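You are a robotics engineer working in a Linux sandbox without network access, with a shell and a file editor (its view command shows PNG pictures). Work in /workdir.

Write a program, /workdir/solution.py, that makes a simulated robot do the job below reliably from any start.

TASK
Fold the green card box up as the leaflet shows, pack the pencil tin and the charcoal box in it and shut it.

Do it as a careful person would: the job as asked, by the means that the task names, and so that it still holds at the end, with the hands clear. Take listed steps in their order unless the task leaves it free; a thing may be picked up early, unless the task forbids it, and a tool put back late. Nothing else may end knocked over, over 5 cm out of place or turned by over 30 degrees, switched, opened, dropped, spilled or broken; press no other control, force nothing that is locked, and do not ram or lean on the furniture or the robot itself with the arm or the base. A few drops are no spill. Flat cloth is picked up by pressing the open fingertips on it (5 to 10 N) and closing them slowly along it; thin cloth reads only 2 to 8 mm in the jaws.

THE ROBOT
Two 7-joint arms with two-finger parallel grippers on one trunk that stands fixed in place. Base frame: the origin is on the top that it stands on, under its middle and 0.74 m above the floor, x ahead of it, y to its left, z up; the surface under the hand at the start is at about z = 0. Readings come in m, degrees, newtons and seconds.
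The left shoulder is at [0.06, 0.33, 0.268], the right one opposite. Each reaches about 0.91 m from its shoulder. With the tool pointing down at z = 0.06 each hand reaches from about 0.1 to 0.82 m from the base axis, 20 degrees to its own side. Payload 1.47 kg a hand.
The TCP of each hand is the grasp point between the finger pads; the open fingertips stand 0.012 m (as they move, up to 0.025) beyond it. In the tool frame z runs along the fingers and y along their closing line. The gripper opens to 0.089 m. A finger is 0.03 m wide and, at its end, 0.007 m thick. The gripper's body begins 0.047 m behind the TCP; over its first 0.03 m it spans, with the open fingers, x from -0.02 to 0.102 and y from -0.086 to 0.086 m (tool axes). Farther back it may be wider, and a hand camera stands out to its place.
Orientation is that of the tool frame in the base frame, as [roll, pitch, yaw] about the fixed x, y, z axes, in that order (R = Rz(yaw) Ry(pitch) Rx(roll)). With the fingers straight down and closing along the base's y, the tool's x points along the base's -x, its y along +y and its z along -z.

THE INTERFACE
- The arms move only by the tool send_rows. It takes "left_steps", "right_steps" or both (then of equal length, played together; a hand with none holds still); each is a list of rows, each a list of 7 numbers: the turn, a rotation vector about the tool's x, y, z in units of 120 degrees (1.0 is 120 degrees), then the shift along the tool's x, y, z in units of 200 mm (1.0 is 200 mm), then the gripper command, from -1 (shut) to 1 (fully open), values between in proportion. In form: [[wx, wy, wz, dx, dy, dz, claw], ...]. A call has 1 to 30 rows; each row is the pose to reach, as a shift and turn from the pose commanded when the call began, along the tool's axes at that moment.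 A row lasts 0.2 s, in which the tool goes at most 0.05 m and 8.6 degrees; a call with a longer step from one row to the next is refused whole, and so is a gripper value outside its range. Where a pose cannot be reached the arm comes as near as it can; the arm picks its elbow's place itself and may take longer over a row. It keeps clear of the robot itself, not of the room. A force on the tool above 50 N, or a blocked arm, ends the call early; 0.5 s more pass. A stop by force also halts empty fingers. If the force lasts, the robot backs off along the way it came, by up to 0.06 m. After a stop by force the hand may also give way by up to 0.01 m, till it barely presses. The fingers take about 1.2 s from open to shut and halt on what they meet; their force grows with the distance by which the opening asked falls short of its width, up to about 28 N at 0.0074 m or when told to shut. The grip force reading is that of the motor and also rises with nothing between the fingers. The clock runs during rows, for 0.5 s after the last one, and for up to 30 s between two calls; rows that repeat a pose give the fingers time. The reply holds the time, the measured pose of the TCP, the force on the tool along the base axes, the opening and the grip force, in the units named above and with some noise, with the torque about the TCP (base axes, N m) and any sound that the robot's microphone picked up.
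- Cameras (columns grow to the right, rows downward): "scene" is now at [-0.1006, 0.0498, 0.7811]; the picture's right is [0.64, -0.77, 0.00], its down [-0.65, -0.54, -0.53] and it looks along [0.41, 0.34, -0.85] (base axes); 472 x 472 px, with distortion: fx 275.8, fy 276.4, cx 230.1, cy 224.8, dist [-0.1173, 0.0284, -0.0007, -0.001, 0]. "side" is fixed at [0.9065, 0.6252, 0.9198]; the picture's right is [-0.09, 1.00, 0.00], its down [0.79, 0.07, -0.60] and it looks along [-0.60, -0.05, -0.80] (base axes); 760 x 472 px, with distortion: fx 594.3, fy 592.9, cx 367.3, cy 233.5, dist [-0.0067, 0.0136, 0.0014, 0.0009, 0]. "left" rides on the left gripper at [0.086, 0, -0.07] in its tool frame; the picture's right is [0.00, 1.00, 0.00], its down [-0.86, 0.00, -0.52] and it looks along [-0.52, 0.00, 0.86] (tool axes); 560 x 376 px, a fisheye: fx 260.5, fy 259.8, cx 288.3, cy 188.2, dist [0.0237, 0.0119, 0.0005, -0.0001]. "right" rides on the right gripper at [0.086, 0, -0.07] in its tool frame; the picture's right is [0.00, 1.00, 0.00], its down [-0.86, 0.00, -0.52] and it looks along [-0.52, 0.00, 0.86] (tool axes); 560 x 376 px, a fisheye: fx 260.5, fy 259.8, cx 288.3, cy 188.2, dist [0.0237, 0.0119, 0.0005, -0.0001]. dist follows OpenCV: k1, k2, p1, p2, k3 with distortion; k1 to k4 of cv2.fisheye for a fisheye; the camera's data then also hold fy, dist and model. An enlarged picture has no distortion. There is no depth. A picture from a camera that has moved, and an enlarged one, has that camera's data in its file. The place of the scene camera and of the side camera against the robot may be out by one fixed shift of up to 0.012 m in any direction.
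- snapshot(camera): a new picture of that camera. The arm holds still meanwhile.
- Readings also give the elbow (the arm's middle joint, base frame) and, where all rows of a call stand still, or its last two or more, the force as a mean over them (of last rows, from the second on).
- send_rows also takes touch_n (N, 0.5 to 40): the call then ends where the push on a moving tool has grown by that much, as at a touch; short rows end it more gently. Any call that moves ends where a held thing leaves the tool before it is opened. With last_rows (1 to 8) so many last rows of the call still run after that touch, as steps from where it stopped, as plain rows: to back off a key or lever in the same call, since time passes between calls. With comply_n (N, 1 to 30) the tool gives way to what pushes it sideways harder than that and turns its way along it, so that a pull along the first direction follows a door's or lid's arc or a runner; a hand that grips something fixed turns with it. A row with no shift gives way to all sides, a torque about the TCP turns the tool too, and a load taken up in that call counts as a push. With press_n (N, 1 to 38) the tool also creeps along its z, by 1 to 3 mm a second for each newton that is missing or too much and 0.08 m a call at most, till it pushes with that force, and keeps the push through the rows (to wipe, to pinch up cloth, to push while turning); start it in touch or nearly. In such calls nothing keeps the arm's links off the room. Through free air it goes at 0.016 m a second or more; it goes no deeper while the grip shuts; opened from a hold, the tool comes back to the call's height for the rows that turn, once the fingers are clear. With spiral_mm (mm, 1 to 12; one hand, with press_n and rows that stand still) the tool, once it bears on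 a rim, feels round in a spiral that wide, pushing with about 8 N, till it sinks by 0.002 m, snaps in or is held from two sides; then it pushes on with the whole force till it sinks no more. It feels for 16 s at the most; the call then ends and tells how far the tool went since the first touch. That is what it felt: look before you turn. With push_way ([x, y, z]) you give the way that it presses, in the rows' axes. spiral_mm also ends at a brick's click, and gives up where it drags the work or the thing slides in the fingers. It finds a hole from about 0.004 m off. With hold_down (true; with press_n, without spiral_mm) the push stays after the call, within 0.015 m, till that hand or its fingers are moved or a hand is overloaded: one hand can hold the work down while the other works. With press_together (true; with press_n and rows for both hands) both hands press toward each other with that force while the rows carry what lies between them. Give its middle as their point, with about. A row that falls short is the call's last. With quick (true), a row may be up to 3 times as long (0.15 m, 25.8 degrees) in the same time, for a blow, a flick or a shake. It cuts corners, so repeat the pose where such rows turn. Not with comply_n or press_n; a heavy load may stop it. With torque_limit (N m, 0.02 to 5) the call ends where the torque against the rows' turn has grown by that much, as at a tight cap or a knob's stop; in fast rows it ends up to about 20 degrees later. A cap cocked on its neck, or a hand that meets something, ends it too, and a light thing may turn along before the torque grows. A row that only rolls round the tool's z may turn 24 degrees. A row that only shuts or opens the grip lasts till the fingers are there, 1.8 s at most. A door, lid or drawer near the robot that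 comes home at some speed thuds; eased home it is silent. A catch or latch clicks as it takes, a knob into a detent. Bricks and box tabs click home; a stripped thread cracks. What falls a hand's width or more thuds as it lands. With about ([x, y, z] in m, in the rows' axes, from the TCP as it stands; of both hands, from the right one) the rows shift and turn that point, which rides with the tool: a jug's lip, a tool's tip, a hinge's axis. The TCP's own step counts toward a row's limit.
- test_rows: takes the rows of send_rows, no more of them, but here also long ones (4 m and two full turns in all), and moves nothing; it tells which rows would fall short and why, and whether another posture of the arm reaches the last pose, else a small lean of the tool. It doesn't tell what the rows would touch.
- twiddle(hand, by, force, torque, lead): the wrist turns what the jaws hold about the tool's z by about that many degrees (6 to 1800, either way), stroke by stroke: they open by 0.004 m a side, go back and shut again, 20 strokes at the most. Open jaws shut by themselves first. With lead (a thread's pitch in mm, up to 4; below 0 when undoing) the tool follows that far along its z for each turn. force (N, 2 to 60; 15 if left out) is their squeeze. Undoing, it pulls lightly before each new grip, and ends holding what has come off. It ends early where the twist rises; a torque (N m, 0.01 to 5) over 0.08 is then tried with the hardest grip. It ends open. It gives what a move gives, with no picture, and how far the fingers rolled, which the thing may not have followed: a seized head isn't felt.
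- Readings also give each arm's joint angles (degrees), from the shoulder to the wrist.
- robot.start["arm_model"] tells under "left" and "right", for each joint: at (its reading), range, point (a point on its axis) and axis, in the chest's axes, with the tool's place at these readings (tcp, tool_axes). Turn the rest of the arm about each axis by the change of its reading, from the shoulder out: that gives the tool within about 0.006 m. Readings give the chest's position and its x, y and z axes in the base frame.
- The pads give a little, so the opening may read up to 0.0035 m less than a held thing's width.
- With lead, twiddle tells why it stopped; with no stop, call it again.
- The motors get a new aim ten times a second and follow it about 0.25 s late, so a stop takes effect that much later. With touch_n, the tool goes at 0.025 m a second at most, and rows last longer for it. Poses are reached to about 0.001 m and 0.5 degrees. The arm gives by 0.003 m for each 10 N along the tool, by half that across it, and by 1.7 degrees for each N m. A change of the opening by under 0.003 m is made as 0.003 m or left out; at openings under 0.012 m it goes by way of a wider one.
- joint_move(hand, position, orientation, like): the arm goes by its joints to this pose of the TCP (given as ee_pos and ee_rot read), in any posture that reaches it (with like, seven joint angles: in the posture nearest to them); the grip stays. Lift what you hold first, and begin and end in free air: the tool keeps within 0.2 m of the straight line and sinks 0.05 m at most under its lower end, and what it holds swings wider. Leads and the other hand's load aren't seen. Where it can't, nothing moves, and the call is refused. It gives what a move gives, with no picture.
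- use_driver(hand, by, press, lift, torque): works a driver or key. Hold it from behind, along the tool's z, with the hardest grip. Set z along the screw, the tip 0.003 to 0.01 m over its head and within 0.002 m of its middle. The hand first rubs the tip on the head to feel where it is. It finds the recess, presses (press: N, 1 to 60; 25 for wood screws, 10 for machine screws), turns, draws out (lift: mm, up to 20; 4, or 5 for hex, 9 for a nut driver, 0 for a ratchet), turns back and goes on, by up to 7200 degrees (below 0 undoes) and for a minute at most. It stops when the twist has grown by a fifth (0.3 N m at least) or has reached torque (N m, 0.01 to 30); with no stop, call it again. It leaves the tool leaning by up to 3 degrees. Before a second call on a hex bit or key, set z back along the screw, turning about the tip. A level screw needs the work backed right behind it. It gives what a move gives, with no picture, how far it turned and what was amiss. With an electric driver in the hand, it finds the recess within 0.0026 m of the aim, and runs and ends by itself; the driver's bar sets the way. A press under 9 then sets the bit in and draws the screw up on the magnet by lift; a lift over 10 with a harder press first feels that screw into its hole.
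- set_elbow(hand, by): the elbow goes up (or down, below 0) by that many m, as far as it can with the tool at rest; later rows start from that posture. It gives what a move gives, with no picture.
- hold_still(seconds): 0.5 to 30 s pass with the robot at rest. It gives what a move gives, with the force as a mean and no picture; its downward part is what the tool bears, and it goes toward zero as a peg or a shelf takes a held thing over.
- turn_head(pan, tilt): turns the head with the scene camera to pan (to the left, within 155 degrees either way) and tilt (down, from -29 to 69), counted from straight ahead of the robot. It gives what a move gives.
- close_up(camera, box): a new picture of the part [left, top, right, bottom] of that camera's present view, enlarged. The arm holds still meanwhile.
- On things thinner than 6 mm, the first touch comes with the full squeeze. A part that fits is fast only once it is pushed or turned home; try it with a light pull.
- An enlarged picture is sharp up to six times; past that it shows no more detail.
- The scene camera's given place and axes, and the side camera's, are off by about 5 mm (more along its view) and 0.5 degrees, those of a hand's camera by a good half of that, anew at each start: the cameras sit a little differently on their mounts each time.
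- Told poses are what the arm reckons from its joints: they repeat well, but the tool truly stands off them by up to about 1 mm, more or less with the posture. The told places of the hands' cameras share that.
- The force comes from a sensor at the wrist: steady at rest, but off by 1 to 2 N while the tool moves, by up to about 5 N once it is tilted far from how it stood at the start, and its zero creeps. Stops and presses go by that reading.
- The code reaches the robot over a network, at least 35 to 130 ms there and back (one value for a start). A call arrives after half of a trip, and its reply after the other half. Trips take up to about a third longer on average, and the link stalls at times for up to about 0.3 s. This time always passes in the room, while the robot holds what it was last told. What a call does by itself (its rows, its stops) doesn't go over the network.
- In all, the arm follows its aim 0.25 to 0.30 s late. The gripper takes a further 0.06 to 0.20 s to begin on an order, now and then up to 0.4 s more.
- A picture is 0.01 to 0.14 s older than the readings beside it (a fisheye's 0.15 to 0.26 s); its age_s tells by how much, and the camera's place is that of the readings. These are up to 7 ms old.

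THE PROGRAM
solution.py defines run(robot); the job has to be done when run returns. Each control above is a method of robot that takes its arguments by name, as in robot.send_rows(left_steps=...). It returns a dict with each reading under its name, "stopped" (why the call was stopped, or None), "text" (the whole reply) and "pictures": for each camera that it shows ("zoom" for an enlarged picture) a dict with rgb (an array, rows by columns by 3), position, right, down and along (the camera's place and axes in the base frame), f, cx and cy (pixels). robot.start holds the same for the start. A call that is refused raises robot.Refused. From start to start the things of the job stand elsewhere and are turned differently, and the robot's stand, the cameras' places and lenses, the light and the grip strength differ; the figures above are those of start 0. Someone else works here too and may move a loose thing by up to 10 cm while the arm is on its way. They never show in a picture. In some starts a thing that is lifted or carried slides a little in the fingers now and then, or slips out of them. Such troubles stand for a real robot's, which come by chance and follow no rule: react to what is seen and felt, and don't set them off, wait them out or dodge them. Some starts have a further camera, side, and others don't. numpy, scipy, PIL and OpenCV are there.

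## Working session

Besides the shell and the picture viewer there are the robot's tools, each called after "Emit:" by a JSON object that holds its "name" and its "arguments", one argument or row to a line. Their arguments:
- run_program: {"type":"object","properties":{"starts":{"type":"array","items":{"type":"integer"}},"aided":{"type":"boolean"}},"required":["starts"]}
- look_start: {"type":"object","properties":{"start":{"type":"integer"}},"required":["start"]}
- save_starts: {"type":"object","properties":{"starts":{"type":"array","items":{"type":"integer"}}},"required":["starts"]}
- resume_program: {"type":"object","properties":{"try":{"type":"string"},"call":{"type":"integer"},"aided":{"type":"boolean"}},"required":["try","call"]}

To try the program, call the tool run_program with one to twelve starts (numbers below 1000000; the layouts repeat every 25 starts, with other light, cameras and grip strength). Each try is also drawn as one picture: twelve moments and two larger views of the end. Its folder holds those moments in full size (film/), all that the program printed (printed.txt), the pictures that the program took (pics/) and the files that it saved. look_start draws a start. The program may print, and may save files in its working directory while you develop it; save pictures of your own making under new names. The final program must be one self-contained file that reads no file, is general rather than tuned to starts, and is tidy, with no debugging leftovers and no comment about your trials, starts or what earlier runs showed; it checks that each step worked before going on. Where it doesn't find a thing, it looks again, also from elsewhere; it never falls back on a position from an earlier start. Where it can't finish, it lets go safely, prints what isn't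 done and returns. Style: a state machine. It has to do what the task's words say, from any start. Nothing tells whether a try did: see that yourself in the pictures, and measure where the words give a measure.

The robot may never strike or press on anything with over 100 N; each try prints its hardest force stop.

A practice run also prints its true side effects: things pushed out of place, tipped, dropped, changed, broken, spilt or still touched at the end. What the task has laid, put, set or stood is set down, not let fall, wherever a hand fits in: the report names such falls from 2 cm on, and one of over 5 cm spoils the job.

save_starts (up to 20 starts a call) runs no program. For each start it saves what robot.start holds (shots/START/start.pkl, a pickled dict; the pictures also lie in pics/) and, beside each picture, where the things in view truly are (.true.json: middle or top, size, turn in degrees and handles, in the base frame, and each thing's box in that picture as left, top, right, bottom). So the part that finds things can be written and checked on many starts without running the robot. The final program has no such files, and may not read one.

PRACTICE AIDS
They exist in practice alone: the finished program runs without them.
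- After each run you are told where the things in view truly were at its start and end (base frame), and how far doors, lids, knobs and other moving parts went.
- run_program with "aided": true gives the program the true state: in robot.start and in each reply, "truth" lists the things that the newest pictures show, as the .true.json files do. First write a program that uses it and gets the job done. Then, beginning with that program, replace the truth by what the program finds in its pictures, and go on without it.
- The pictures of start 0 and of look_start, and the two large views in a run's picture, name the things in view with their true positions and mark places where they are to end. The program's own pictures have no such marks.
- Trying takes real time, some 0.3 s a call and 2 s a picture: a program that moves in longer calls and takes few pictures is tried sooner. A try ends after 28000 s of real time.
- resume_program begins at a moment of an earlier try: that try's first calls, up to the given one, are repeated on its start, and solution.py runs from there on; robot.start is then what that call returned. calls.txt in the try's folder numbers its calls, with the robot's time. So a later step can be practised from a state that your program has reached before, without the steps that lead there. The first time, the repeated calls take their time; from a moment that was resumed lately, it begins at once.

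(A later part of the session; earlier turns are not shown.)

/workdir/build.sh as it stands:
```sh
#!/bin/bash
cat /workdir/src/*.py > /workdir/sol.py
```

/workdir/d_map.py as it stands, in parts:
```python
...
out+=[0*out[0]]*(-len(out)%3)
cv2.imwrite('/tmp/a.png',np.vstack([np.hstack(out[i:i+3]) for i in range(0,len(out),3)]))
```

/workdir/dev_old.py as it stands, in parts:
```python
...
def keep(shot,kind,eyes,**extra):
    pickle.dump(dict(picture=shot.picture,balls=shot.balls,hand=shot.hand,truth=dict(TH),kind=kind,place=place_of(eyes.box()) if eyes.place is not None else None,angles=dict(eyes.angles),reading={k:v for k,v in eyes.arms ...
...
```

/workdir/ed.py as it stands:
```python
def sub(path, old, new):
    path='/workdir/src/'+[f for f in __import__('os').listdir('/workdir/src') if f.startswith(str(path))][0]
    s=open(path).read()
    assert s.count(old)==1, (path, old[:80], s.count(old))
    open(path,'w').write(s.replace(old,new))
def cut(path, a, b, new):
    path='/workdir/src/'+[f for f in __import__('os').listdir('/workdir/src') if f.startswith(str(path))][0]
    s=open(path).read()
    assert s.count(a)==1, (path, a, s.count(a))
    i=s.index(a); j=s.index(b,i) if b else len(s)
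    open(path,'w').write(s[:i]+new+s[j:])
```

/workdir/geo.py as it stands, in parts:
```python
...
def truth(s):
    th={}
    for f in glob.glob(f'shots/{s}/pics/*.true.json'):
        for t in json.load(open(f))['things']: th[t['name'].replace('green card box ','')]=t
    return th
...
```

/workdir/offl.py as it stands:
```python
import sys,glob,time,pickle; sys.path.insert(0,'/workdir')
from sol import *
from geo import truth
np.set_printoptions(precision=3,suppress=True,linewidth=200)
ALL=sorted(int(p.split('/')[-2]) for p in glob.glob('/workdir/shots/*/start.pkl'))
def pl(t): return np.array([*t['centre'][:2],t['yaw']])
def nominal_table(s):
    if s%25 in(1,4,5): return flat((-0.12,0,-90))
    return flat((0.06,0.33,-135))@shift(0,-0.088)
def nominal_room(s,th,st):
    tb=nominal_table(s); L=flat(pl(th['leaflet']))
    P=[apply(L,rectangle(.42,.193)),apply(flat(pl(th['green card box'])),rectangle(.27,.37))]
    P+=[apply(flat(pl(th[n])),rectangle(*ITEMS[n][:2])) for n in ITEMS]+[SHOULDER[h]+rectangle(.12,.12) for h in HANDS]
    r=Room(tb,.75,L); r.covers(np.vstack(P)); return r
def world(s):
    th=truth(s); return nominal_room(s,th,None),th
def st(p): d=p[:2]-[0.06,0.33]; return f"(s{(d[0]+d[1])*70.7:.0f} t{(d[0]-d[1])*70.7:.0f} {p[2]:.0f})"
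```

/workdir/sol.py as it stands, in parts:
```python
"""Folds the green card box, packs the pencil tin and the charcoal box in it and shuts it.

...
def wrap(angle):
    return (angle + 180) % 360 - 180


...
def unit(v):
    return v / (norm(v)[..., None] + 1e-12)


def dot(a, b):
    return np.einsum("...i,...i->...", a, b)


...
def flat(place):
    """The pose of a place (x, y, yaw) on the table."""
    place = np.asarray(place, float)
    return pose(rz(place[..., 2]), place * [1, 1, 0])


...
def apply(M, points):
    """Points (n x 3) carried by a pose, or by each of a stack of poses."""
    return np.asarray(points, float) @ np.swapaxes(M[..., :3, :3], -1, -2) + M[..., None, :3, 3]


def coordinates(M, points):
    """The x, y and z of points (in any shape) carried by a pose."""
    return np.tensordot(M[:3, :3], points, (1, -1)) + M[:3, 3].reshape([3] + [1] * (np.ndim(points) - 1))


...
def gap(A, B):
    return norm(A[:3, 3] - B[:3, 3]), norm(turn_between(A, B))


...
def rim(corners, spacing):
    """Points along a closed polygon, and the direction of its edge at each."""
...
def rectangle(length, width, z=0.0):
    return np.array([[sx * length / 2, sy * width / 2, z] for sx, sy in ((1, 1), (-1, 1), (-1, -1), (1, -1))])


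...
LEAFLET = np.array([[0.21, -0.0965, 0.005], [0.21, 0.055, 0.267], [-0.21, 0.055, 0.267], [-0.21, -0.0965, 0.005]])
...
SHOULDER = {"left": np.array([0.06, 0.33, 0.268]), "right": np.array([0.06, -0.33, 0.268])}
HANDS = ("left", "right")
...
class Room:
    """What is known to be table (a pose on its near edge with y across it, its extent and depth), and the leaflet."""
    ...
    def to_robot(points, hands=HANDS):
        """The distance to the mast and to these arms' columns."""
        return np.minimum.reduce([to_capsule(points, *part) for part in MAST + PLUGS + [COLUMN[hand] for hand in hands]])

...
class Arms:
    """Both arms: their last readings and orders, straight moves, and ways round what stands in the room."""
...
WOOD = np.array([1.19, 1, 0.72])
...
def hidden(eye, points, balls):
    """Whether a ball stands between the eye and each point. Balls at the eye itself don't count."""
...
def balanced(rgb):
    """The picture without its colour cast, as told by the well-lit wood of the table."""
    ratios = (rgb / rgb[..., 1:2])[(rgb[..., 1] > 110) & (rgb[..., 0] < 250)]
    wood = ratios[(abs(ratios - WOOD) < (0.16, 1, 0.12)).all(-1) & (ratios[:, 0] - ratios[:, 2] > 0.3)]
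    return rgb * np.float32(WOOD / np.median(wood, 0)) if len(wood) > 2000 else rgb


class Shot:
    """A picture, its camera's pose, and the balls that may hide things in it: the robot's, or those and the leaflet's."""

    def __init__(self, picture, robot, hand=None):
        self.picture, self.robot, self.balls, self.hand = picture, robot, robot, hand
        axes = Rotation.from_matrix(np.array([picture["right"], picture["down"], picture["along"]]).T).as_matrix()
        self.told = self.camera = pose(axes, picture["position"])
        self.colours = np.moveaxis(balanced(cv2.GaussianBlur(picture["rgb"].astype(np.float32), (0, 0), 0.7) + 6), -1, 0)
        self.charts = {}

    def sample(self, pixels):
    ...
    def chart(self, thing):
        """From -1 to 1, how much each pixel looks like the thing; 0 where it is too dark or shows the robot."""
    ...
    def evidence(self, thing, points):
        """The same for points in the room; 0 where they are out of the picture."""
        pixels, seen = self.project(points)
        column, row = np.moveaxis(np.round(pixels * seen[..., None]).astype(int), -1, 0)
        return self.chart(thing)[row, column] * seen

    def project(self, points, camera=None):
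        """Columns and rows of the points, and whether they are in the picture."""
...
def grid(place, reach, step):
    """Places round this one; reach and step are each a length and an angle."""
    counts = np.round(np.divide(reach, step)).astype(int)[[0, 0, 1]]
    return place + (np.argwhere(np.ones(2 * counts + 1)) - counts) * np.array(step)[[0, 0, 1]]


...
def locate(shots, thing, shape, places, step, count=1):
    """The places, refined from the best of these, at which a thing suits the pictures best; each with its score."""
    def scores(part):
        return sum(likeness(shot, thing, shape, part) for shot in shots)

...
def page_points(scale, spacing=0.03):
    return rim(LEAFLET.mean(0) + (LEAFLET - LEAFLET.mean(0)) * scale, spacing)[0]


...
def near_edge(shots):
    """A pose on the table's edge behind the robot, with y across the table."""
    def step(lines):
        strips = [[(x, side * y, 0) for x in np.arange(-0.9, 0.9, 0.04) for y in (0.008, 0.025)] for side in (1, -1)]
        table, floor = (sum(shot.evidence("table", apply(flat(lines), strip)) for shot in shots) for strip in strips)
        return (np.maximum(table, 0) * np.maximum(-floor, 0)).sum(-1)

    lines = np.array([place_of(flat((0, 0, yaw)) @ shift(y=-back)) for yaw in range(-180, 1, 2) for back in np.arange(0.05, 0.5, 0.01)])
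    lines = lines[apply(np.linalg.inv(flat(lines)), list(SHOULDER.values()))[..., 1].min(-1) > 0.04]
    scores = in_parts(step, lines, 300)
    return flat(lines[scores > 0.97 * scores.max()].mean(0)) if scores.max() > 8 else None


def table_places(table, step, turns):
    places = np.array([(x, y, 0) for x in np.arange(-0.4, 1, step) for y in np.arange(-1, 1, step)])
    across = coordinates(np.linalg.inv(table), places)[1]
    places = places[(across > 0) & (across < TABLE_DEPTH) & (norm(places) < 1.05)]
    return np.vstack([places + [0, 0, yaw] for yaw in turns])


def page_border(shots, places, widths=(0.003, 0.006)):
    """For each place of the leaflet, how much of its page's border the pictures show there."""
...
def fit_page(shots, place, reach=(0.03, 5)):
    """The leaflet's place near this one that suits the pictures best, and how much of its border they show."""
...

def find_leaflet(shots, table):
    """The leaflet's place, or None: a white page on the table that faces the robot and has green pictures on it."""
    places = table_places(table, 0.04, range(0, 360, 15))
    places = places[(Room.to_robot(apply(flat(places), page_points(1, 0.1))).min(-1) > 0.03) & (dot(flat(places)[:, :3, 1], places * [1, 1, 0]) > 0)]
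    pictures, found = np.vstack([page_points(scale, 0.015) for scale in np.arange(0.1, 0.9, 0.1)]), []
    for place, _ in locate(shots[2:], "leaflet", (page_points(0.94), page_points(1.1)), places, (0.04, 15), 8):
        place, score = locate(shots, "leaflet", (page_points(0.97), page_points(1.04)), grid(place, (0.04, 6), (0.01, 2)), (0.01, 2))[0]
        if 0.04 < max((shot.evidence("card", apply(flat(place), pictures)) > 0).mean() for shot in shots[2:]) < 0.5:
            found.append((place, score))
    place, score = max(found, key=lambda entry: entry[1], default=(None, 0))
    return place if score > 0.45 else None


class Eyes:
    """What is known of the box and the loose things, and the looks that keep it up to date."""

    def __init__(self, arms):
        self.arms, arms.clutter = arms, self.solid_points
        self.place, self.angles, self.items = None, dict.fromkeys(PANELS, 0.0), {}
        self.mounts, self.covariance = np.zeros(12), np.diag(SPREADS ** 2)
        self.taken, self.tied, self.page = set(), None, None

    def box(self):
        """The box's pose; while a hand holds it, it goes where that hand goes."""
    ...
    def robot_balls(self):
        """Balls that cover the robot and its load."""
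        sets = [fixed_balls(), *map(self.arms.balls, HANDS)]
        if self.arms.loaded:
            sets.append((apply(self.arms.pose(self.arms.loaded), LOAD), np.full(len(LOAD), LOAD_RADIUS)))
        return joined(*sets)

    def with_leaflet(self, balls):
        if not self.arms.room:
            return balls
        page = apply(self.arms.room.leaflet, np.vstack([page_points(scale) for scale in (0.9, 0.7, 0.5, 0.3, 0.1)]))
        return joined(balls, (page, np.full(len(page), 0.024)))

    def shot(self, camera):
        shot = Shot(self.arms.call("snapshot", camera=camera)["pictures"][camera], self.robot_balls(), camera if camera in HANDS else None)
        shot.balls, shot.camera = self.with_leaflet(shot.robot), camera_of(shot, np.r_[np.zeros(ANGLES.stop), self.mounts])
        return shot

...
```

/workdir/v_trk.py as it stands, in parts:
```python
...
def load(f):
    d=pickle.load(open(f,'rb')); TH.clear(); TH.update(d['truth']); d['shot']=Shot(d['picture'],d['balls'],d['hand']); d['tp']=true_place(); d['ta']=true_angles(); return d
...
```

```bash
cd /workdir && export OMP_NUM_THREADS=1 OPENBLAS_NUM_THREADS=1 && cat > v_col2.py <<'EOF'
"""colours of wood, floor, page and card in the scene pictures, raw and balanced"""
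from offl import *
for s in map(int,sys.argv[1:]) if sys.argv[1:] else ALL:
    st_=pickle.load(open(f'/workdir/shots/{s}/start.pkl','rb')); room,th=world(s)
    class R: start=st_
    a=Arms(R()); e=Eyes(a); p=st_['pictures']['scene']; sh=Shot(p,e.robot_balls()); a.room=room; sh.balls=e.with_leaflet(sh.robot)
    raw=cv2.GaussianBlur(p['rgb'].astype(np.float32),(0,0),.7)+6
    def col(pts,balls,q=50,sel=None):
        px,seen=sh.project(pts); ok=seen&~hidden(sh.camera[:3,3],pts,balls); c,r=np.round(px[ok]).astype(int).T
        v=raw[r,c]; b=np.moveaxis(sh.colours,0,-1)[r,c]
        if sel: k=v[:,1]>np.percentile(v[:,1],sel); v,b=v[k],b[k]
        return f"{np.median(v[:,0]/v[:,1]):.2f} {np.median(v[:,2]/v[:,1]):.2f} {np.median(v[:,1]):3.0f}>{np.median(b[:,0]/b[:,1]):.2f} {np.median(b[:,2]/b[:,1]):.2f}" if len(v) else '-'
    T=np.linalg.inv(room.table); g=lambda ys:apply(T,[(x,y,0) for x in np.arange(-.5,.5,.02) for y in ys])
    page=apply(room.leaflet,np.vstack([rim(LEAFLET.mean(0)+(LEAFLET-LEAFLET.mean(0))*k,.01)[0] for k in(.9,.7,.5)]))
    print(s,'wood',col(g(np.arange(.03,.6,.02)),sh.balls),'floor',col(g([-.03,-.05]),sh.balls),'page',col(page,sh.robot,sel=40))
EOF
python v_col2.py 149 $(ls shots | grep '^20[0-9][0-9]') | sort -k16,16n | cut -c1-120
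```

```text
2000 wood 1.23 0.71 135>1.19 0.71 floor 1.69 0.62  58>1.63 0.62 page 1.11 0.87 185>1.07 0.86
2002 wood 1.23 0.69 148>1.19 0.70 floor 1.68 0.61  59>1.63 0.62 page 1.12 0.85 178>1.08 0.87
2009 wood 1.24 0.70 157>1.18 0.70 floor 1.69 0.62  73>1.60 0.62 page 1.09 0.87 223>1.04 0.87
2004 wood 1.25 0.70 142>1.19 0.67 floor 1.57 0.74  70>1.50 0.71 page 1.10 0.91 221>1.05 0.88
2007 wood 1.24 0.67 141>1.18 0.70 floor 1.70 0.61  62>1.63 0.64 page 1.13 0.85 189>1.08 0.88
2008 wood 1.24 0.73 174>1.19 0.71 floor 1.63 0.65  71>1.56 0.64 page 1.08 0.90 237>1.03 0.88
2005 wood 1.19 0.71 168>1.18 0.70 floor 1.18 0.76 203>1.17 0.76 page 1.04 0.90 243>1.03 0.89
149 wood 1.19 0.70 127>1.18 0.70 floor 1.71 0.65  50>1.70 0.65 page 1.07 0.90 200>1.06 0.90
2001 wood 1.23 0.67 127>1.19 0.68 floor 1.51 0.68  72>1.47 0.70 page 1.07 0.90 202>1.04 0.92Traceback (most recent call last):
  File "/workdir/v_col2.py", line 4, in <module>
    st_=pickle.load(open(f'/workdir/shots/{s}/start.pkl','rb')); room,th=world(s)
                                                                         ~~~~~^^^
  File "/workdir/offl.py", line 16, in world
    th=truth(s); return nominal_room(s,th,None),th
                        ~~~~~~~~~~~~^^^^^^^^^^^
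  File "/workdir/offl.py", line 11, in nominal_room
    tb=nominal_table(s); L=flat(pl(th['leaflet']))
                                   ~~^^^^^^^^^^^
KeyError: 'leaflet'
```

```bash
cd /workdir && export OMP_NUM_THREADS=1 OPENBLAS_NUM_THREADS=1 && cat geo.py | head -20; cat > v_lf3.py <<'EOF'
from offl import *
for s in map(int,sys.argv[1:]) if sys.argv[1:] else ALL:
    st_=pickle.load(open(f'/workdir/shots/{s}/start.pkl','rb')); th=truth(s)
    if 'leaflet' not in th: th={**truth(s%25),**th}; print('no leaflet in truth',end=' ')
    class R:
        start=st_; Refused=KeyError
        def snapshot(self,camera): return st_
    a=Arms(R()); e=Eyes(a); shots=[e.shot(c) for c in(*HANDS,'scene')]; table=near_edge(shots[2:]); L=pl(th['leaflet'])
    if table is None: print(s,'no table'); continue
    pictures=np.vstack([page_points(scale, 0.015) for scale in np.arange(0.1, 0.9, 0.1)])
    f=find_leaflet(shots,table)
    place,score=locate(shots, "leaflet", (page_points(0.97), page_points(1.04)), grid(L, (0.04, 6), (0.01, 2)), (0.01, 2))[0]
    print(s,'found' if f is not None else 'NONE',None if f is None else np.round((f-L)*[1000,1000,1]),'at truth',round(score,2),'green',round((shots[2].evidence("card", apply(flat(place), pictures)) > 0).mean(),3),'facing',round(dot(flat(L)[:3,1],unit(L*[1,1,0])),2),'robot',round(Room.to_robot(apply(flat(L), page_points(1, 0.1))).min(),2))
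EOF
python v_lf3.py 149 24 2010 2024 2>&1 | tail
```

```text
import json,glob,pickle,numpy as np
def truth(s):
    th={}
    for f in glob.glob(f'shots/{s}/pics/*.true.json'):
        for t in json.load(open(f))['things']: th[t['name'].replace('green card box ','')]=t
    return th
def boxpose(th):
    a=np.radians(th['green card box']['yaw'])
    # refine yaw from pivots
    ps=[('right side','left side',0),('right front ear','left front ear',0),('right back ear','left back ear',0),('back wall','inner wall',np.pi/2)]
    v=0
    for p,q,o in ps:
        if p in th and q in th:
            for k in ('pivot','centre'):
                d=np.array(th[p][k][:2])-th[q][k][:2]
                v=v+complex(*d)*np.exp(-1j*o)
    if v!=0: a=np.angle(v)
    return np.array(th['green card box']['centre'][:2]),a
if __name__=='__main__':
    acc={}
149 NONE None at truth 0.16 green 0.197 facing 0.29 robot 0.17
24 found [ -8.  -5. 361.] at truth 1.24 green 0.142 facing 0.29 robot 0.17
no leaflet in truth 2010 found [ 15.   1. 360.] at truth 1.22 green 0.179 facing 0.61 robot 0.42
2024 NONE None at truth 0.47 green 0.162 facing 0.29 robot 0.17
```

```bash
cd /workdir && export OMP_NUM_THREADS=1 OPENBLAS_NUM_THREADS=1 && cat > /tmp/v1.py <<'EOF'
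import sys; sys.path.insert(0,'/workdir')
from offl import *
rows=[]
for s in map(int,sys.argv[1:]):
    st_=pickle.load(open(f'/workdir/shots/{s}/start.pkl','rb')); th={**truth(s%25),**truth(s)}
    class R:
        start=st_; Refused=KeyError
        def snapshot(self,camera): return st_
    a=Arms(R()); e=Eyes(a); shots=[e.shot(c) for c in('scene','right')]; L=flat(pl(th['leaflet'])); row=[]
    for sh in shots:
        im=sh.picture['rgb'][...,::-1].copy(); ch=np.repeat(np.uint8(127+127*sh.chart('leaflet'))[...,None],3,-1)
        px,seen=sh.project(apply(L,page_points(1,.01)))
        for p in px[seen]: cv2.circle(ch,tuple(map(int,p)),1,(0,0,255),-1)
        row+=[cv2.resize(x,(int(x.shape[1]*330/x.shape[0]),330)) for x in(im,ch)]
    rows.append(np.hstack(row))
cv2.imwrite('/tmp/a.png',np.vstack(rows))
EOF
python /tmp/v1.py 149 24 2024
```

```text
(no output)
```

View /tmp/a.png

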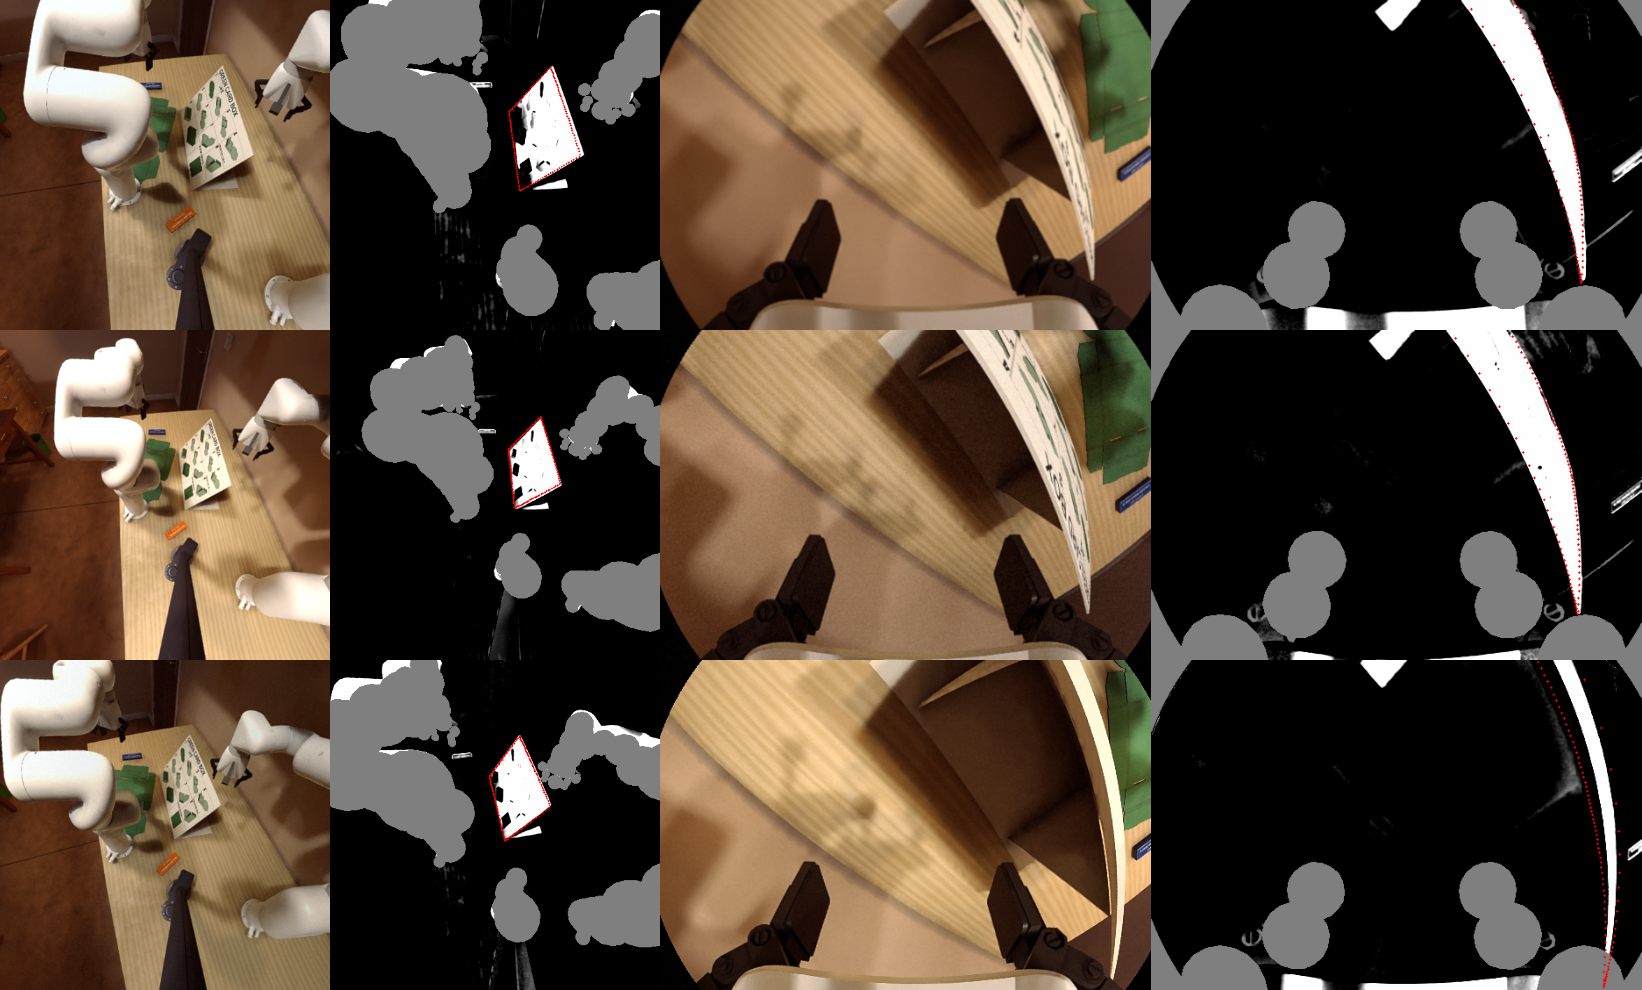

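```bash
cd /workdir && export OMP_NUM_THREADS=1 OPENBLAS_NUM_THREADS=1 && cat > v_lf3.py <<'EOF'
from offl import *
def th_of(s):
    th=truth(s)
    for o in ALL:
        if o%25==s%25: th={**truth(o),**th}
    return th
def err(p,q): d=p-q; return f"({d[0]*1000:.0f},{d[1]*1000:.0f},{wrap(d[2]):.0f})"
if __name__=='__main__':
  for s in ALL[int(sys.argv[1])::2]:
    st_=pickle.load(open(f'/workdir/shots/{s}/start.pkl','rb')); th=th_of(s)
    class R:
        start=st_; Refused=KeyError
        def snapshot(self,camera): return st_
    a=Arms(R()); e=Eyes(a); shots=[e.shot(c) for c in('scene',*HANDS)]; table=near_edge(shots[:1]); L=pl(th['leaflet'])
    if table is None: print(s,'no table'); continue
    places = table_places(table, 0.04, range(0, 360, 15))
    places = places[(Room.to_robot(apply(flat(places), page_points(1, 0.1))).min(-1) > 0.03) & (dot(flat(places)[:, :3, 1], places * [1, 1, 0]) > 0)]
    pictures=np.vstack([page_points(scale, 0.015) for scale in np.arange(0.1, 0.9, 0.1)]); found=[]
    on=np.vstack([page_points(k,.05) for k in(.94,.75,.5)])
    for place,sc in locate(shots[:1], "leaflet", (on, page_points(1.1)), places, (0.04, 15), 6):
        place,score=fit_page(shots[:1],place,(0.045,10)); g=(shots[0].evidence("card", apply(flat(place), pictures)) > 0).mean()
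        found.append((score,sc,g,place,page_border(shots[1:],place)))
    found.sort(key=lambda f:-f[0]); good=[f for f in found if gap(flat(f[3]),flat(L))[0]<.05 and gap(flat(f[3]),flat(L))[1]<10]; bad=[f for f in found if not any(f is g for g in good) and f[2]>.04]
    print(s,s%25,*[f"{k} b={f[0]:.2f} a={f[1]:.2f} g={f[2]:.2f} h={f[4]:.2f} {err(f[3],L)}" for k,F in(('T',good),('F',bad)) for f in F[:1]])
EOF
(python v_lf3.py 0 > /tmp/l0.txt 2>&1 & python v_lf3.py 1 > /tmp/l1.txt 2>&1; wait); cat /tmp/l0.txt /tmp/l1.txt | sort -k4,4 | cut -c1-110 | head -24; wc -l /tmp/l?.txt
```

```text
2022 no table
2001 1 T b=0.21 a=0.51 g=0.20 h=0.15 (30,6,-8) F b=0.16 a=0.43 g=0.17 h=0.04 (53,-134,-118)
18 18 T b=0.32 a=0.52 g=0.16 h=0.02 (18,-10,0) F b=0.23 a=0.45 g=0.10 h=0.00 (48,18,146)
2021 21 T b=0.35 a=0.52 g=0.16 h=0.06 (10,2,-0) F b=0.19 a=0.35 g=0.13 h=0.05 (55,71,133)
12 12 T b=0.36 a=0.67 g=0.20 h=0.10 (17,2,2) F b=0.28 a=0.42 g=0.11 h=0.02 (6,-61,114)
2 2 T b=0.36 a=0.48 g=0.19 h=0.26 (7,-1,3) F b=0.25 a=0.36 g=0.17 h=0.04 (63,99,125)
2016 16 T b=0.36 a=0.45 g=0.12 h=0.17 (11,-3,1) F b=0.18 a=0.38 g=0.07 h=0.02 (38,25,145)
2030 5 T b=0.37 a=0.54 g=0.11 h=0.18 (4,5,-0) F b=0.16 a=0.29 g=0.10 h=0.02 (130,-84,90)
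16 16 T b=0.38 a=0.25 g=0.14 h=0.22 (14,-1,1) F b=0.20 a=0.42 g=0.05 h=0.03 (74,27,144)
20 20 T b=0.38 a=0.70 g=0.16 h=0.02 (22,24,0) F b=0.28 a=0.48 g=0.07 h=0.05 (42,35,150)
2015 15 T b=0.38 a=0.75 g=0.17 h=0.04 (6,-7,3) F b=0.21 a=0.35 g=0.10 h=0.01 (-14,-74,111)
28 3 T b=0.39 a=0.83 g=0.14 h=0.16 (-2,5,2) F b=0.26 a=0.45 g=0.09 h=0.04 (8,30,145)
2019 19 T b=0.40 a=0.72 g=0.14 h=0.05 (22,-4,-0) F b=0.26 a=0.52 g=0.05 h=0.02 (37,6,152)
2026 1 T b=0.41 a=0.77 g=0.23 h=0.02 (8,10,-0) F b=0.17 a=0.33 g=0.18 h=0.05 (44,-130,-119)
2005 5 T b=0.42 a=0.52 g=0.09 h=0.01 (17,1,-0) F b=0.23 a=0.21 g=0.09 h=0.02 (37,-118,-0)
2033 8 T b=0.42 a=0.82 g=0.18 h=0.07 (11,-7,-0) F b=0.24 a=0.37 g=0.06 h=0.03 (43,-124,99)
9 9 T b=0.42 a=0.37 g=0.17 h=0.23 (1,10,1) F b=0.22 a=0.39 g=0.10 h=0.01 (-5,-65,110)
2020 20 T b=0.43 a=0.66 g=0.16 h=0.17 (5,-1,-1) F b=0.26 a=0.53 g=0.07 h=0.02 (47,19,148)
5 5 T b=0.43 a=0.55 g=0.07 h=0.18 (10,8,-2) F b=0.08 a=0.32 g=0.06 h=0.00 (-4,8,19)
10 10 T b=0.44 a=0.43 g=0.18 h=0.00 (30,19,-0) F b=0.29 a=0.46 g=0.14 h=0.04 (10,84,131)
2011 11 T b=0.44 a=0.62 g=0.13 h=0.07 (16,6,-0) F b=0.22 a=0.37 g=0.08 h=0.04 (21,-4,128)
2039 14 T b=0.44 a=0.44 g=0.21 h=0.00 (18,-2,1) F b=0.24 a=0.40 g=0.15 h=0.02 (68,52,139)
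22 22 T b=0.44 a=0.36 g=0.12 h=0.15 (16,-3,-1) F b=0.28 a=0.46 g=0.06 h=0.02 (14,-25,124)
1 1 T b=0.45 a=0.46 g=0.24 h=0.04 (11,-8,-0) F b=0.18 a=0.36 g=0.18 h=0.02 (29,-131,-120)
  31 /tmp/l0.txt
  31 /tmp/l1.txt
  62 total
```

```bash
cd /workdir && export OMP_NUM_THREADS=1 OPENBLAS_NUM_THREADS=1 && sed -i 's/page_border(shots\[1:\],place)))/fit_page(shots[1:],place)[1]))/; s/found.sort(key=lambda f:-f\[0\])/found.sort(key=lambda f:-f[0]-f[4]-.3*f[1])/' v_lf3.py && (python v_lf3.py 0 > /tmp/l0.txt 2>&1 & python v_lf3.py 1 > /tmp/l1.txt 2>&1; wait); cat > /tmp/s.py <<'EOF'
import re
R=[]
for l in open('/tmp/l0.txt').readlines()+open('/tmp/l1.txt').readlines():
    d={k:[float(x) for x in v] for k,*v in re.findall(r'([TF]) b=(\S+) a=(\S+) g=(\S+) h=(\S+)',l)}
    sc={k:v[0]+v[3]+.3*v[1] for k,v in d.items()}
    R.append((sc.get('T',0)-sc.get('F',0),sc.get('T',0),sc.get('F',0),l.strip()))
for r in sorted(R)[:10]: print(f"{r[1]:.2f} {r[2]:.2f}",r[3][:105])
print('lowest true',sorted(round(r[1],2) for r in R)[:10],'highest false',sorted(round(r[2],2) for r in R)[-8:])
EOF
python /tmp/s.py; python /tmp/v1.py 2022 2001 2>&1 | tail -1
```

```text
0.00 0.00 2022 no table
1.05 0.79 2001 1 T b=0.21 a=0.53 g=0.21 h=0.68 (29,6,-8) F b=0.13 a=0.32 g=0.17 h=0.56 (46,28,12)
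0.88 0.48 2030 5 T b=0.37 a=0.54 g=0.11 h=0.35 (4,5,-0) F b=0.11 a=0.29 g=0.10 h=0.28 (-15,1,13)
0.88 0.46 2034 9 T b=0.47 a=0.65 g=0.14 h=0.21 (2,-10,0) F b=0.25 a=0.32 g=0.08 h=0.11 (48,63,132)
1.00 0.57 2019 19 T b=0.40 a=0.72 g=0.14 h=0.38 (22,-4,-0) F b=0.26 a=0.52 g=0.05 h=0.15 (37,6,152)
0.98 0.53 149 24 T b=0.45 a=0.52 g=0.19 h=0.37 (11,-7,0) F b=0.23 a=0.37 g=0.13 h=0.19 (50,36,141)
1.06 0.61 17 17 T b=0.51 a=0.65 g=0.20 h=0.36 (-1,6,0) F b=0.14 a=0.36 g=0.14 h=0.36 (17,-38,-14)
1.08 0.62 2020 20 T b=0.43 a=0.66 g=0.16 h=0.45 (5,-1,-1) F b=0.26 a=0.53 g=0.07 h=0.20 (47,19,148)
1.14 0.67 18 18 T b=0.29 a=0.81 g=0.17 h=0.61 (14,-7,-0) F b=0.20 a=0.43 g=0.08 h=0.34 (76,-19,6)
0.99 0.50 16 16 T b=0.38 a=0.25 g=0.14 h=0.54 (14,-1,1) F b=0.20 a=0.42 g=0.05 h=0.17 (74,27,144)
lowest true [0, 0.88, 0.88, 0.89, 0.92, 0.98, 0.99, 0.99, 1.0, 1.01] highest false [0.65, 0.66, 0.67, 0.67, 0.72, 0.73, 0.79, 0.82]
```

View /tmp/a.png

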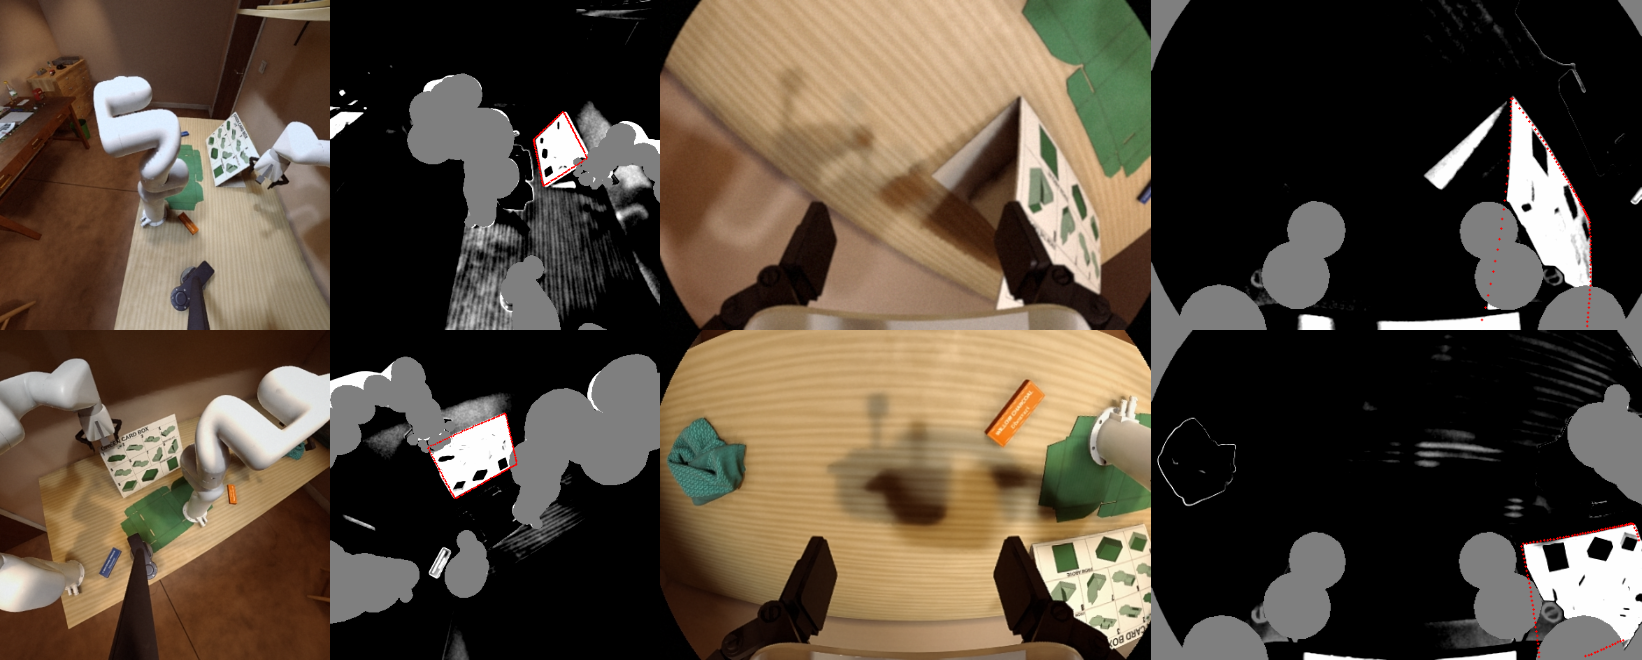

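```bash
cd /workdir && export OMP_NUM_THREADS=1 OPENBLAS_NUM_THREADS=1 && cat >> offl.py <<'EOF'
def th_of(s):
    th=truth(s)
    for o in ALL:
        if o%25==s%25: th={**truth(o),**th}
    return th
def world(s):
    th=th_of(s); return nominal_room(s,th,None),th
EOF
python v_col2.py > /tmp/c.txt; sort -k3,3n /tmp/c.txt | (head -7; echo; tail -4) | cut -c1-120; sort -k3,3n /tmp/c.txt | tail -3 | cut -c1-120; echo; sort -k4,4n /tmp/c.txt | tail -3 | cut -c1-120;  sort -k4,4n /tmp/c.txt | head -3 | cut -c1-120; echo; sed 's/>/ /g' /tmp/c.txt | sort -k12,12n | head -12 | cut -c1-120
```

```text
2022 wood 1.08 0.87 169>1.14 0.78 floor 1.40 0.78  73>1.48 0.70 page 0.97 1.01 223>1.03 0.92
2015 wood 1.13 0.72 169>1.18 0.70 floor 1.53 0.64  71>1.59 0.61 page 1.03 0.89 221>1.08 0.86
21 wood 1.13 0.74 144>1.19 0.71 floor 1.63 0.65  52>1.71 0.62 page 1.03 0.92 171>1.08 0.88
9 wood 1.13 0.77 146>1.18 0.71 floor 1.55 0.70  54>1.62 0.64 page 1.04 0.93 190>1.09 0.86
2016 wood 1.15 0.77 150>1.18 0.71 floor 1.61 0.69  62>1.67 0.63 page 1.03 0.94 214>1.06 0.86
12 wood 1.16 0.74 147>1.18 0.69 floor 1.54 0.67  78>1.57 0.63 page 1.02 0.92 236>1.05 0.86
19 wood 1.16 0.72 123>1.19 0.69 floor 1.61 0.65  55>1.64 0.63 page 1.07 0.90 161>1.08 0.87

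2027 wood 1.25 0.74 171>1.19 0.70 floor 1.73 0.65  70>1.65 0.62 page 1.06 0.90 236>1.01 0.86
2029 wood 1.25 0.68 135>1.20 0.66 floor 1.54 0.71  76>1.48 0.70 page 1.11 0.89 209>1.06 0.87
2041 wood 1.25 0.72 175>1.18 0.72 floor 1.65 0.65  69>1.57 0.65 page 1.08 0.88 226>1.02 0.88

18 wood 1.18 0.78 170>1.17 0.73 floor 1.61 0.67  67>1.60 0.62 page 1.06 0.94 219>1.05 0.87
2021 wood 1.17 0.79 167>1.19 0.72 floor 1.57 0.69  66>1.60 0.63 page 1.06 0.94 204>1.08 0.85
2022 wood 1.08 0.87 169>1.14 0.78 floor 1.40 0.78  73>1.48 0.70 page 0.97 1.01 223>1.03 0.92
2026 wood 1.25 0.64 139>1.20 0.67 floor 1.55 0.67  73>1.49 0.70 page 1.08 0.88 227>1.03 0.92
4 wood 1.22 0.66 119>1.22 0.66 floor 1.46 0.71  73>1.47 0.70 page 1.05 0.91 176>1.06 0.90
2001 wood 1.23 0.67 127>1.19 0.68 floor 1.51 0.68  72>1.47 0.70 page 1.07 0.90 202>1.04 0.92

5 wood 1.24 0.70 157 1.18 0.70 floor 1.22 0.77 188 1.16 0.76 page 1.02 0.90 252 0.97 0.90
2005 wood 1.19 0.71 168 1.18 0.70 floor 1.18 0.76 203 1.17 0.76 page 1.04 0.90 243 1.03 0.89
2030 wood 1.24 0.69 141 1.19 0.68 floor 1.23 0.75 167 1.18 0.75 page 1.10 0.89 218 1.06 0.88
1 wood 1.20 0.68 139 1.19 0.65 floor 1.47 0.73  79 1.46 0.70 page 1.05 0.91 226 1.05 0.88
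2001 wood 1.23 0.67 127 1.19 0.68 floor 1.51 0.68  72 1.47 0.70 page 1.07 0.90 202 1.04 0.92
4 wood 1.22 0.66 119 1.22 0.66 floor 1.46 0.71  73 1.47 0.70 page 1.05 0.91 176 1.06 0.90
2022 wood 1.08 0.87 169 1.14 0.78 floor 1.40 0.78  73 1.48 0.70 page 0.97 1.01 223 1.03 0.92
2029 wood 1.25 0.68 135 1.20 0.66 floor 1.54 0.71  76 1.48 0.70 page 1.11 0.89 209 1.06 0.87
2026 wood 1.25 0.64 139 1.20 0.67 floor 1.55 0.67  73 1.49 0.70 page 1.08 0.88 227 1.03 0.92
2004 wood 1.25 0.70 142 1.19 0.67 floor 1.57 0.74  70 1.50 0.71 page 1.10 0.91 221 1.05 0.88
2008 wood 1.24 0.73 174 1.19 0.71 floor 1.63 0.65  71 1.56 0.64 page 1.08 0.90 237 1.03 0.88
12 wood 1.16 0.74 147 1.18 0.69 floor 1.54 0.67  78 1.57 0.63 page 1.02 0.92 236 1.05 0.86
```

```bash
cd /workdir && export OMP_NUM_THREADS=1 OPENBLAS_NUM_THREADS=1 && cat > /tmp/e3.py <<'EOF'
from ed import *
cut(50, '''    ratios = (rgb / rgb[..., 1:2])''', '''

class Shot''', '''    ratios, gain = (rgb / rgb[..., 1:2])[(rgb[..., 1] > 110) & (rgb[..., 0] < 250)][::4], np.ones(3)
    for _ in range(3):
        wood = ratios[(abs(ratios * gain - WOOD) < (0.16, 1, 0.12)).all(-1) & (ratios @ (gain * [1, 0, -1]) > 0.3)]
        gain = WOOD / np.median(wood, 0) if len(wood) > 500 else gain
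    return rgb * np.float32(gain)
''')
cut(55, 'def find_leaflet(', '''

class Eyes''', '''def find_leaflet(scenes, closer, table):
    """The leaflet's place, or None: a white page on the table that faces the robot and has green pictures on it."""
    places = table_places(table, 0.04, range(0, 360, 15))
    places = places[(Room.to_robot(apply(flat(places), page_points(1, 0.1))).min(-1) > 0.03) & (dot(flat(places)[:, :3, 1], places * [1, 1, 0]) > 0)]
    shape = np.vstack([page_points(scale, 0.05) for scale in (0.94, 0.75, 0.5)]), page_points(1.1)
    pictures, found = np.vstack([page_points(scale, 0.015) for scale in np.arange(0.1, 0.9, 0.1)]), []
    for place, white in locate(scenes, "leaflet", shape, places, (0.04, 15), 6):
        place, border = fit_page(scenes, place, (0.045, 10))
        if 0.04 < max((shot.evidence("card", apply(flat(place), pictures)) > 0).mean() for shot in scenes) < 0.5:
            found.append((place, border + 0.3 * white + fit_page(closer, place)[1]))
    place, score = max(found, key=lambda entry: entry[1], default=(None, 0))
    return place if score > 0.65 else None
''')
sub(55, 'find_leaflet(shots, table)\n            if', 'find_leaflet(shots[2:], shots[:2], table)\n            if')
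EOF
python /tmp/e3.py && ./build.sh && cat > /tmp/v2.py <<'EOF'
import sys; sys.path.insert(0,'/workdir')
from offl import *
import sol
out=[]
for s in ALL[int(sys.argv[1])::2]:
    st_=pickle.load(open(f'/workdir/shots/{s}/start.pkl','rb'))
    class R:
        start=st_; Refused=KeyError
        def snapshot(self,camera): return st_
    a=Arms(R()); e=Eyes(a); sh=e.shot('scene'); ip=in_parts; keep=[]
    def spy(*x): r=ip(*x); keep.append(r.max()); return r
    sol.in_parts=spy; T=near_edge([sh]); sol.in_parts=ip
    print(round(keep[0],1),s,s%25,*([round(1000*coordinates(np.linalg.inv(T),SHOULDER[h])[1]) for h in HANDS] if T is not None else []))
EOF
(python /tmp/v2.py 0 > /tmp/l0.txt 2>&1 & python /tmp/v2.py 1 > /tmp/l1.txt 2>&1; wait); cat /tmp/l0.txt /tmp/l1.txt | sort -n | awk '{printf "%s | ",$0}'; python v_col2.py 2022
```

```text
10.5 2022 22 94 569 | 11.3 2020 20 104 562 | 13.8 2010 10 94 569 | 15.1 1 1 188 222 | 16.3 11 11 94 569 | 16.9 2008 8 104 562 | 17.0 10 10 104 562 | 17.5 0 0 89 556 | 17.5 2017 17 85 575 | 17.5 2041 16 104 562 | 17.6 2029 4 189 201 | 17.6 2036 11 104 562 | 18.3 2009 9 104 562 | 18.5 149 24 99 566 | 18.7 16 16 89 564 | 18.9 2 2 104 571 | 19.2 8 8 99 566 | 19.4 2002 2 104 562 | 19.4 5 5 258 281 | 19.6 20 20 104 562 | 19.6 2018 18 104 579 | 20.0 2035 10 89 564 | 20.8 14 14 104 562 | 21.0 2021 21 99 566 | 21.1 6 6 99 566 | 21.2 2014 14 104 554 | 21.3 2012 12 94 569 | 21.6 13 13 104 562 | 21.6 2034 9 109 576 | 21.8 2025 0 104 562 | 22.3 2033 8 99 566 | 22.3 22 22 104 562 | 22.6 4 4 210 210 | 23.1 15 15 89 556 | 23.2 2039 14 104 562 | 23.2 2042 17 94 569 | 23.5 2027 2 104 562 | 23.6 2000 0 104 579 | 23.6 2011 11 104 562 | 23.8 2019 19 89 556 | 23.9 2015 15 104 579 | 23.9 2037 12 109 576 | 24.0 19 19 99 566 | 24.0 2032 7 94 569 | 24.2 9 9 114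 572 | 24.3 18 18 94 552 | 24.3 2031 6 104 562 | 24.3 2038 13 104 562 | 25.1 2004 4 190 190 | 25.8 17 17 104 579 | 25.8 7 7 104 562 | 25.9 2024 24 104 562 | 26.0 21 21 104 562 | 26.7 2016 16 99 566 | 27.3 12 12 104 562 | 27.8 2005 5 248 271 | 28.3 2030 5 260 260 | 28.4 2007 7 94 569 | 28.7 28 3 114 572 | 29.0 24 24 104 562 | 31.1 2001 1 190 190 | 31.1 2026 1 190 190 | 2022 wood 1.08 0.87 169>1.18 0.72 floor 1.40 0.78  73>1.54 0.65 page 0.97 1.01 223>1.06 0.84
```

```bash
cd /workdir && export OMP_NUM_THREADS=1 OPENBLAS_NUM_THREADS=1 && python - <<'EOF'
from ed import *
sub(55,'if scores.max() > 8 else None','if scores.max() > 6 else None')
EOF
./build.sh; A=$(ls shots | sort -n | awk 'NR%2==0'); B=$(ls shots | sort -n | awk 'NR%2==1'); (timeout 560 python v_sur.py $A > /tmp/l0.txt 2>&1 & timeout 560 python v_sur.py $B > /tmp/l1.txt 2>&1; wait); python - <<'EOF'
import re
L=open('/tmp/l0.txt').readlines()+open('/tmp/l1.txt').readlines(); print(len(L))
for l in L:
    t=[tuple(map(int,x)) for x in re.findall(r'\((-?\d+),(-?\d+),(-?\d+)\)',l)]
    if len(t)<2 or max(map(abs,t[0][:2]))>14 or abs(t[0][2])>3 or max(map(abs,t[1][:2]))>25 or abs(t[1][2])>8 or any(max(map(abs,x[:2]))>25 for x in t[2:]): print(l.strip()[:130])
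print(sum(' - ' in l or l.strip().endswith('-') for l in L))
EOF
```

```text
62
2035 4s 0 table [89, 564] -136 leaf (-2,-4,0) box (-3,-2,1) (-827,-787,36) (3,-3,-2) p0.49 p0.76 c1.00
4
```

```bash
cd /workdir && export OMP_NUM_THREADS=1 OPENBLAS_NUM_THREADS=1 && cat > /tmp/v3.py <<'EOF'
import sys; sys.path.insert(0,'/workdir')
from offl import *
s=2035; st_=pickle.load(open(f'/workdir/shots/{s}/start.pkl','rb')); th=th_of(s)
class R:
    start=st_; Refused=KeyError
    def snapshot(self,camera): return st_
a=Arms(R()); e=Eyes(a); rows=[]
for c in('scene','left','right'):
    sh=e.shot(c); im=sh.picture['rgb'][...,::-1].copy(); ch=np.repeat(np.uint8(127+127*sh.chart('pencil tin'))[...,None],3,-1)
    for p in(pl(th['pencil tin']),pl(th['pencil tin'])+[-.827,-.787,36]):
        px,seen=sh.project(apply(flat(p),rim(rectangle(.15,.07),.02)[0]))
        for q in px[seen]: cv2.circle(ch,tuple(map(int,q)),1,(0,0,255),-1)
    rows.append(np.vstack([cv2.resize(x,(int(x.shape[1]*300/x.shape[0]),300)) for x in(im,ch)]))
cv2.imwrite('/tmp/a.png',np.hstack(rows))
EOF
python /tmp/v3.py
```

```text
(no output)
```

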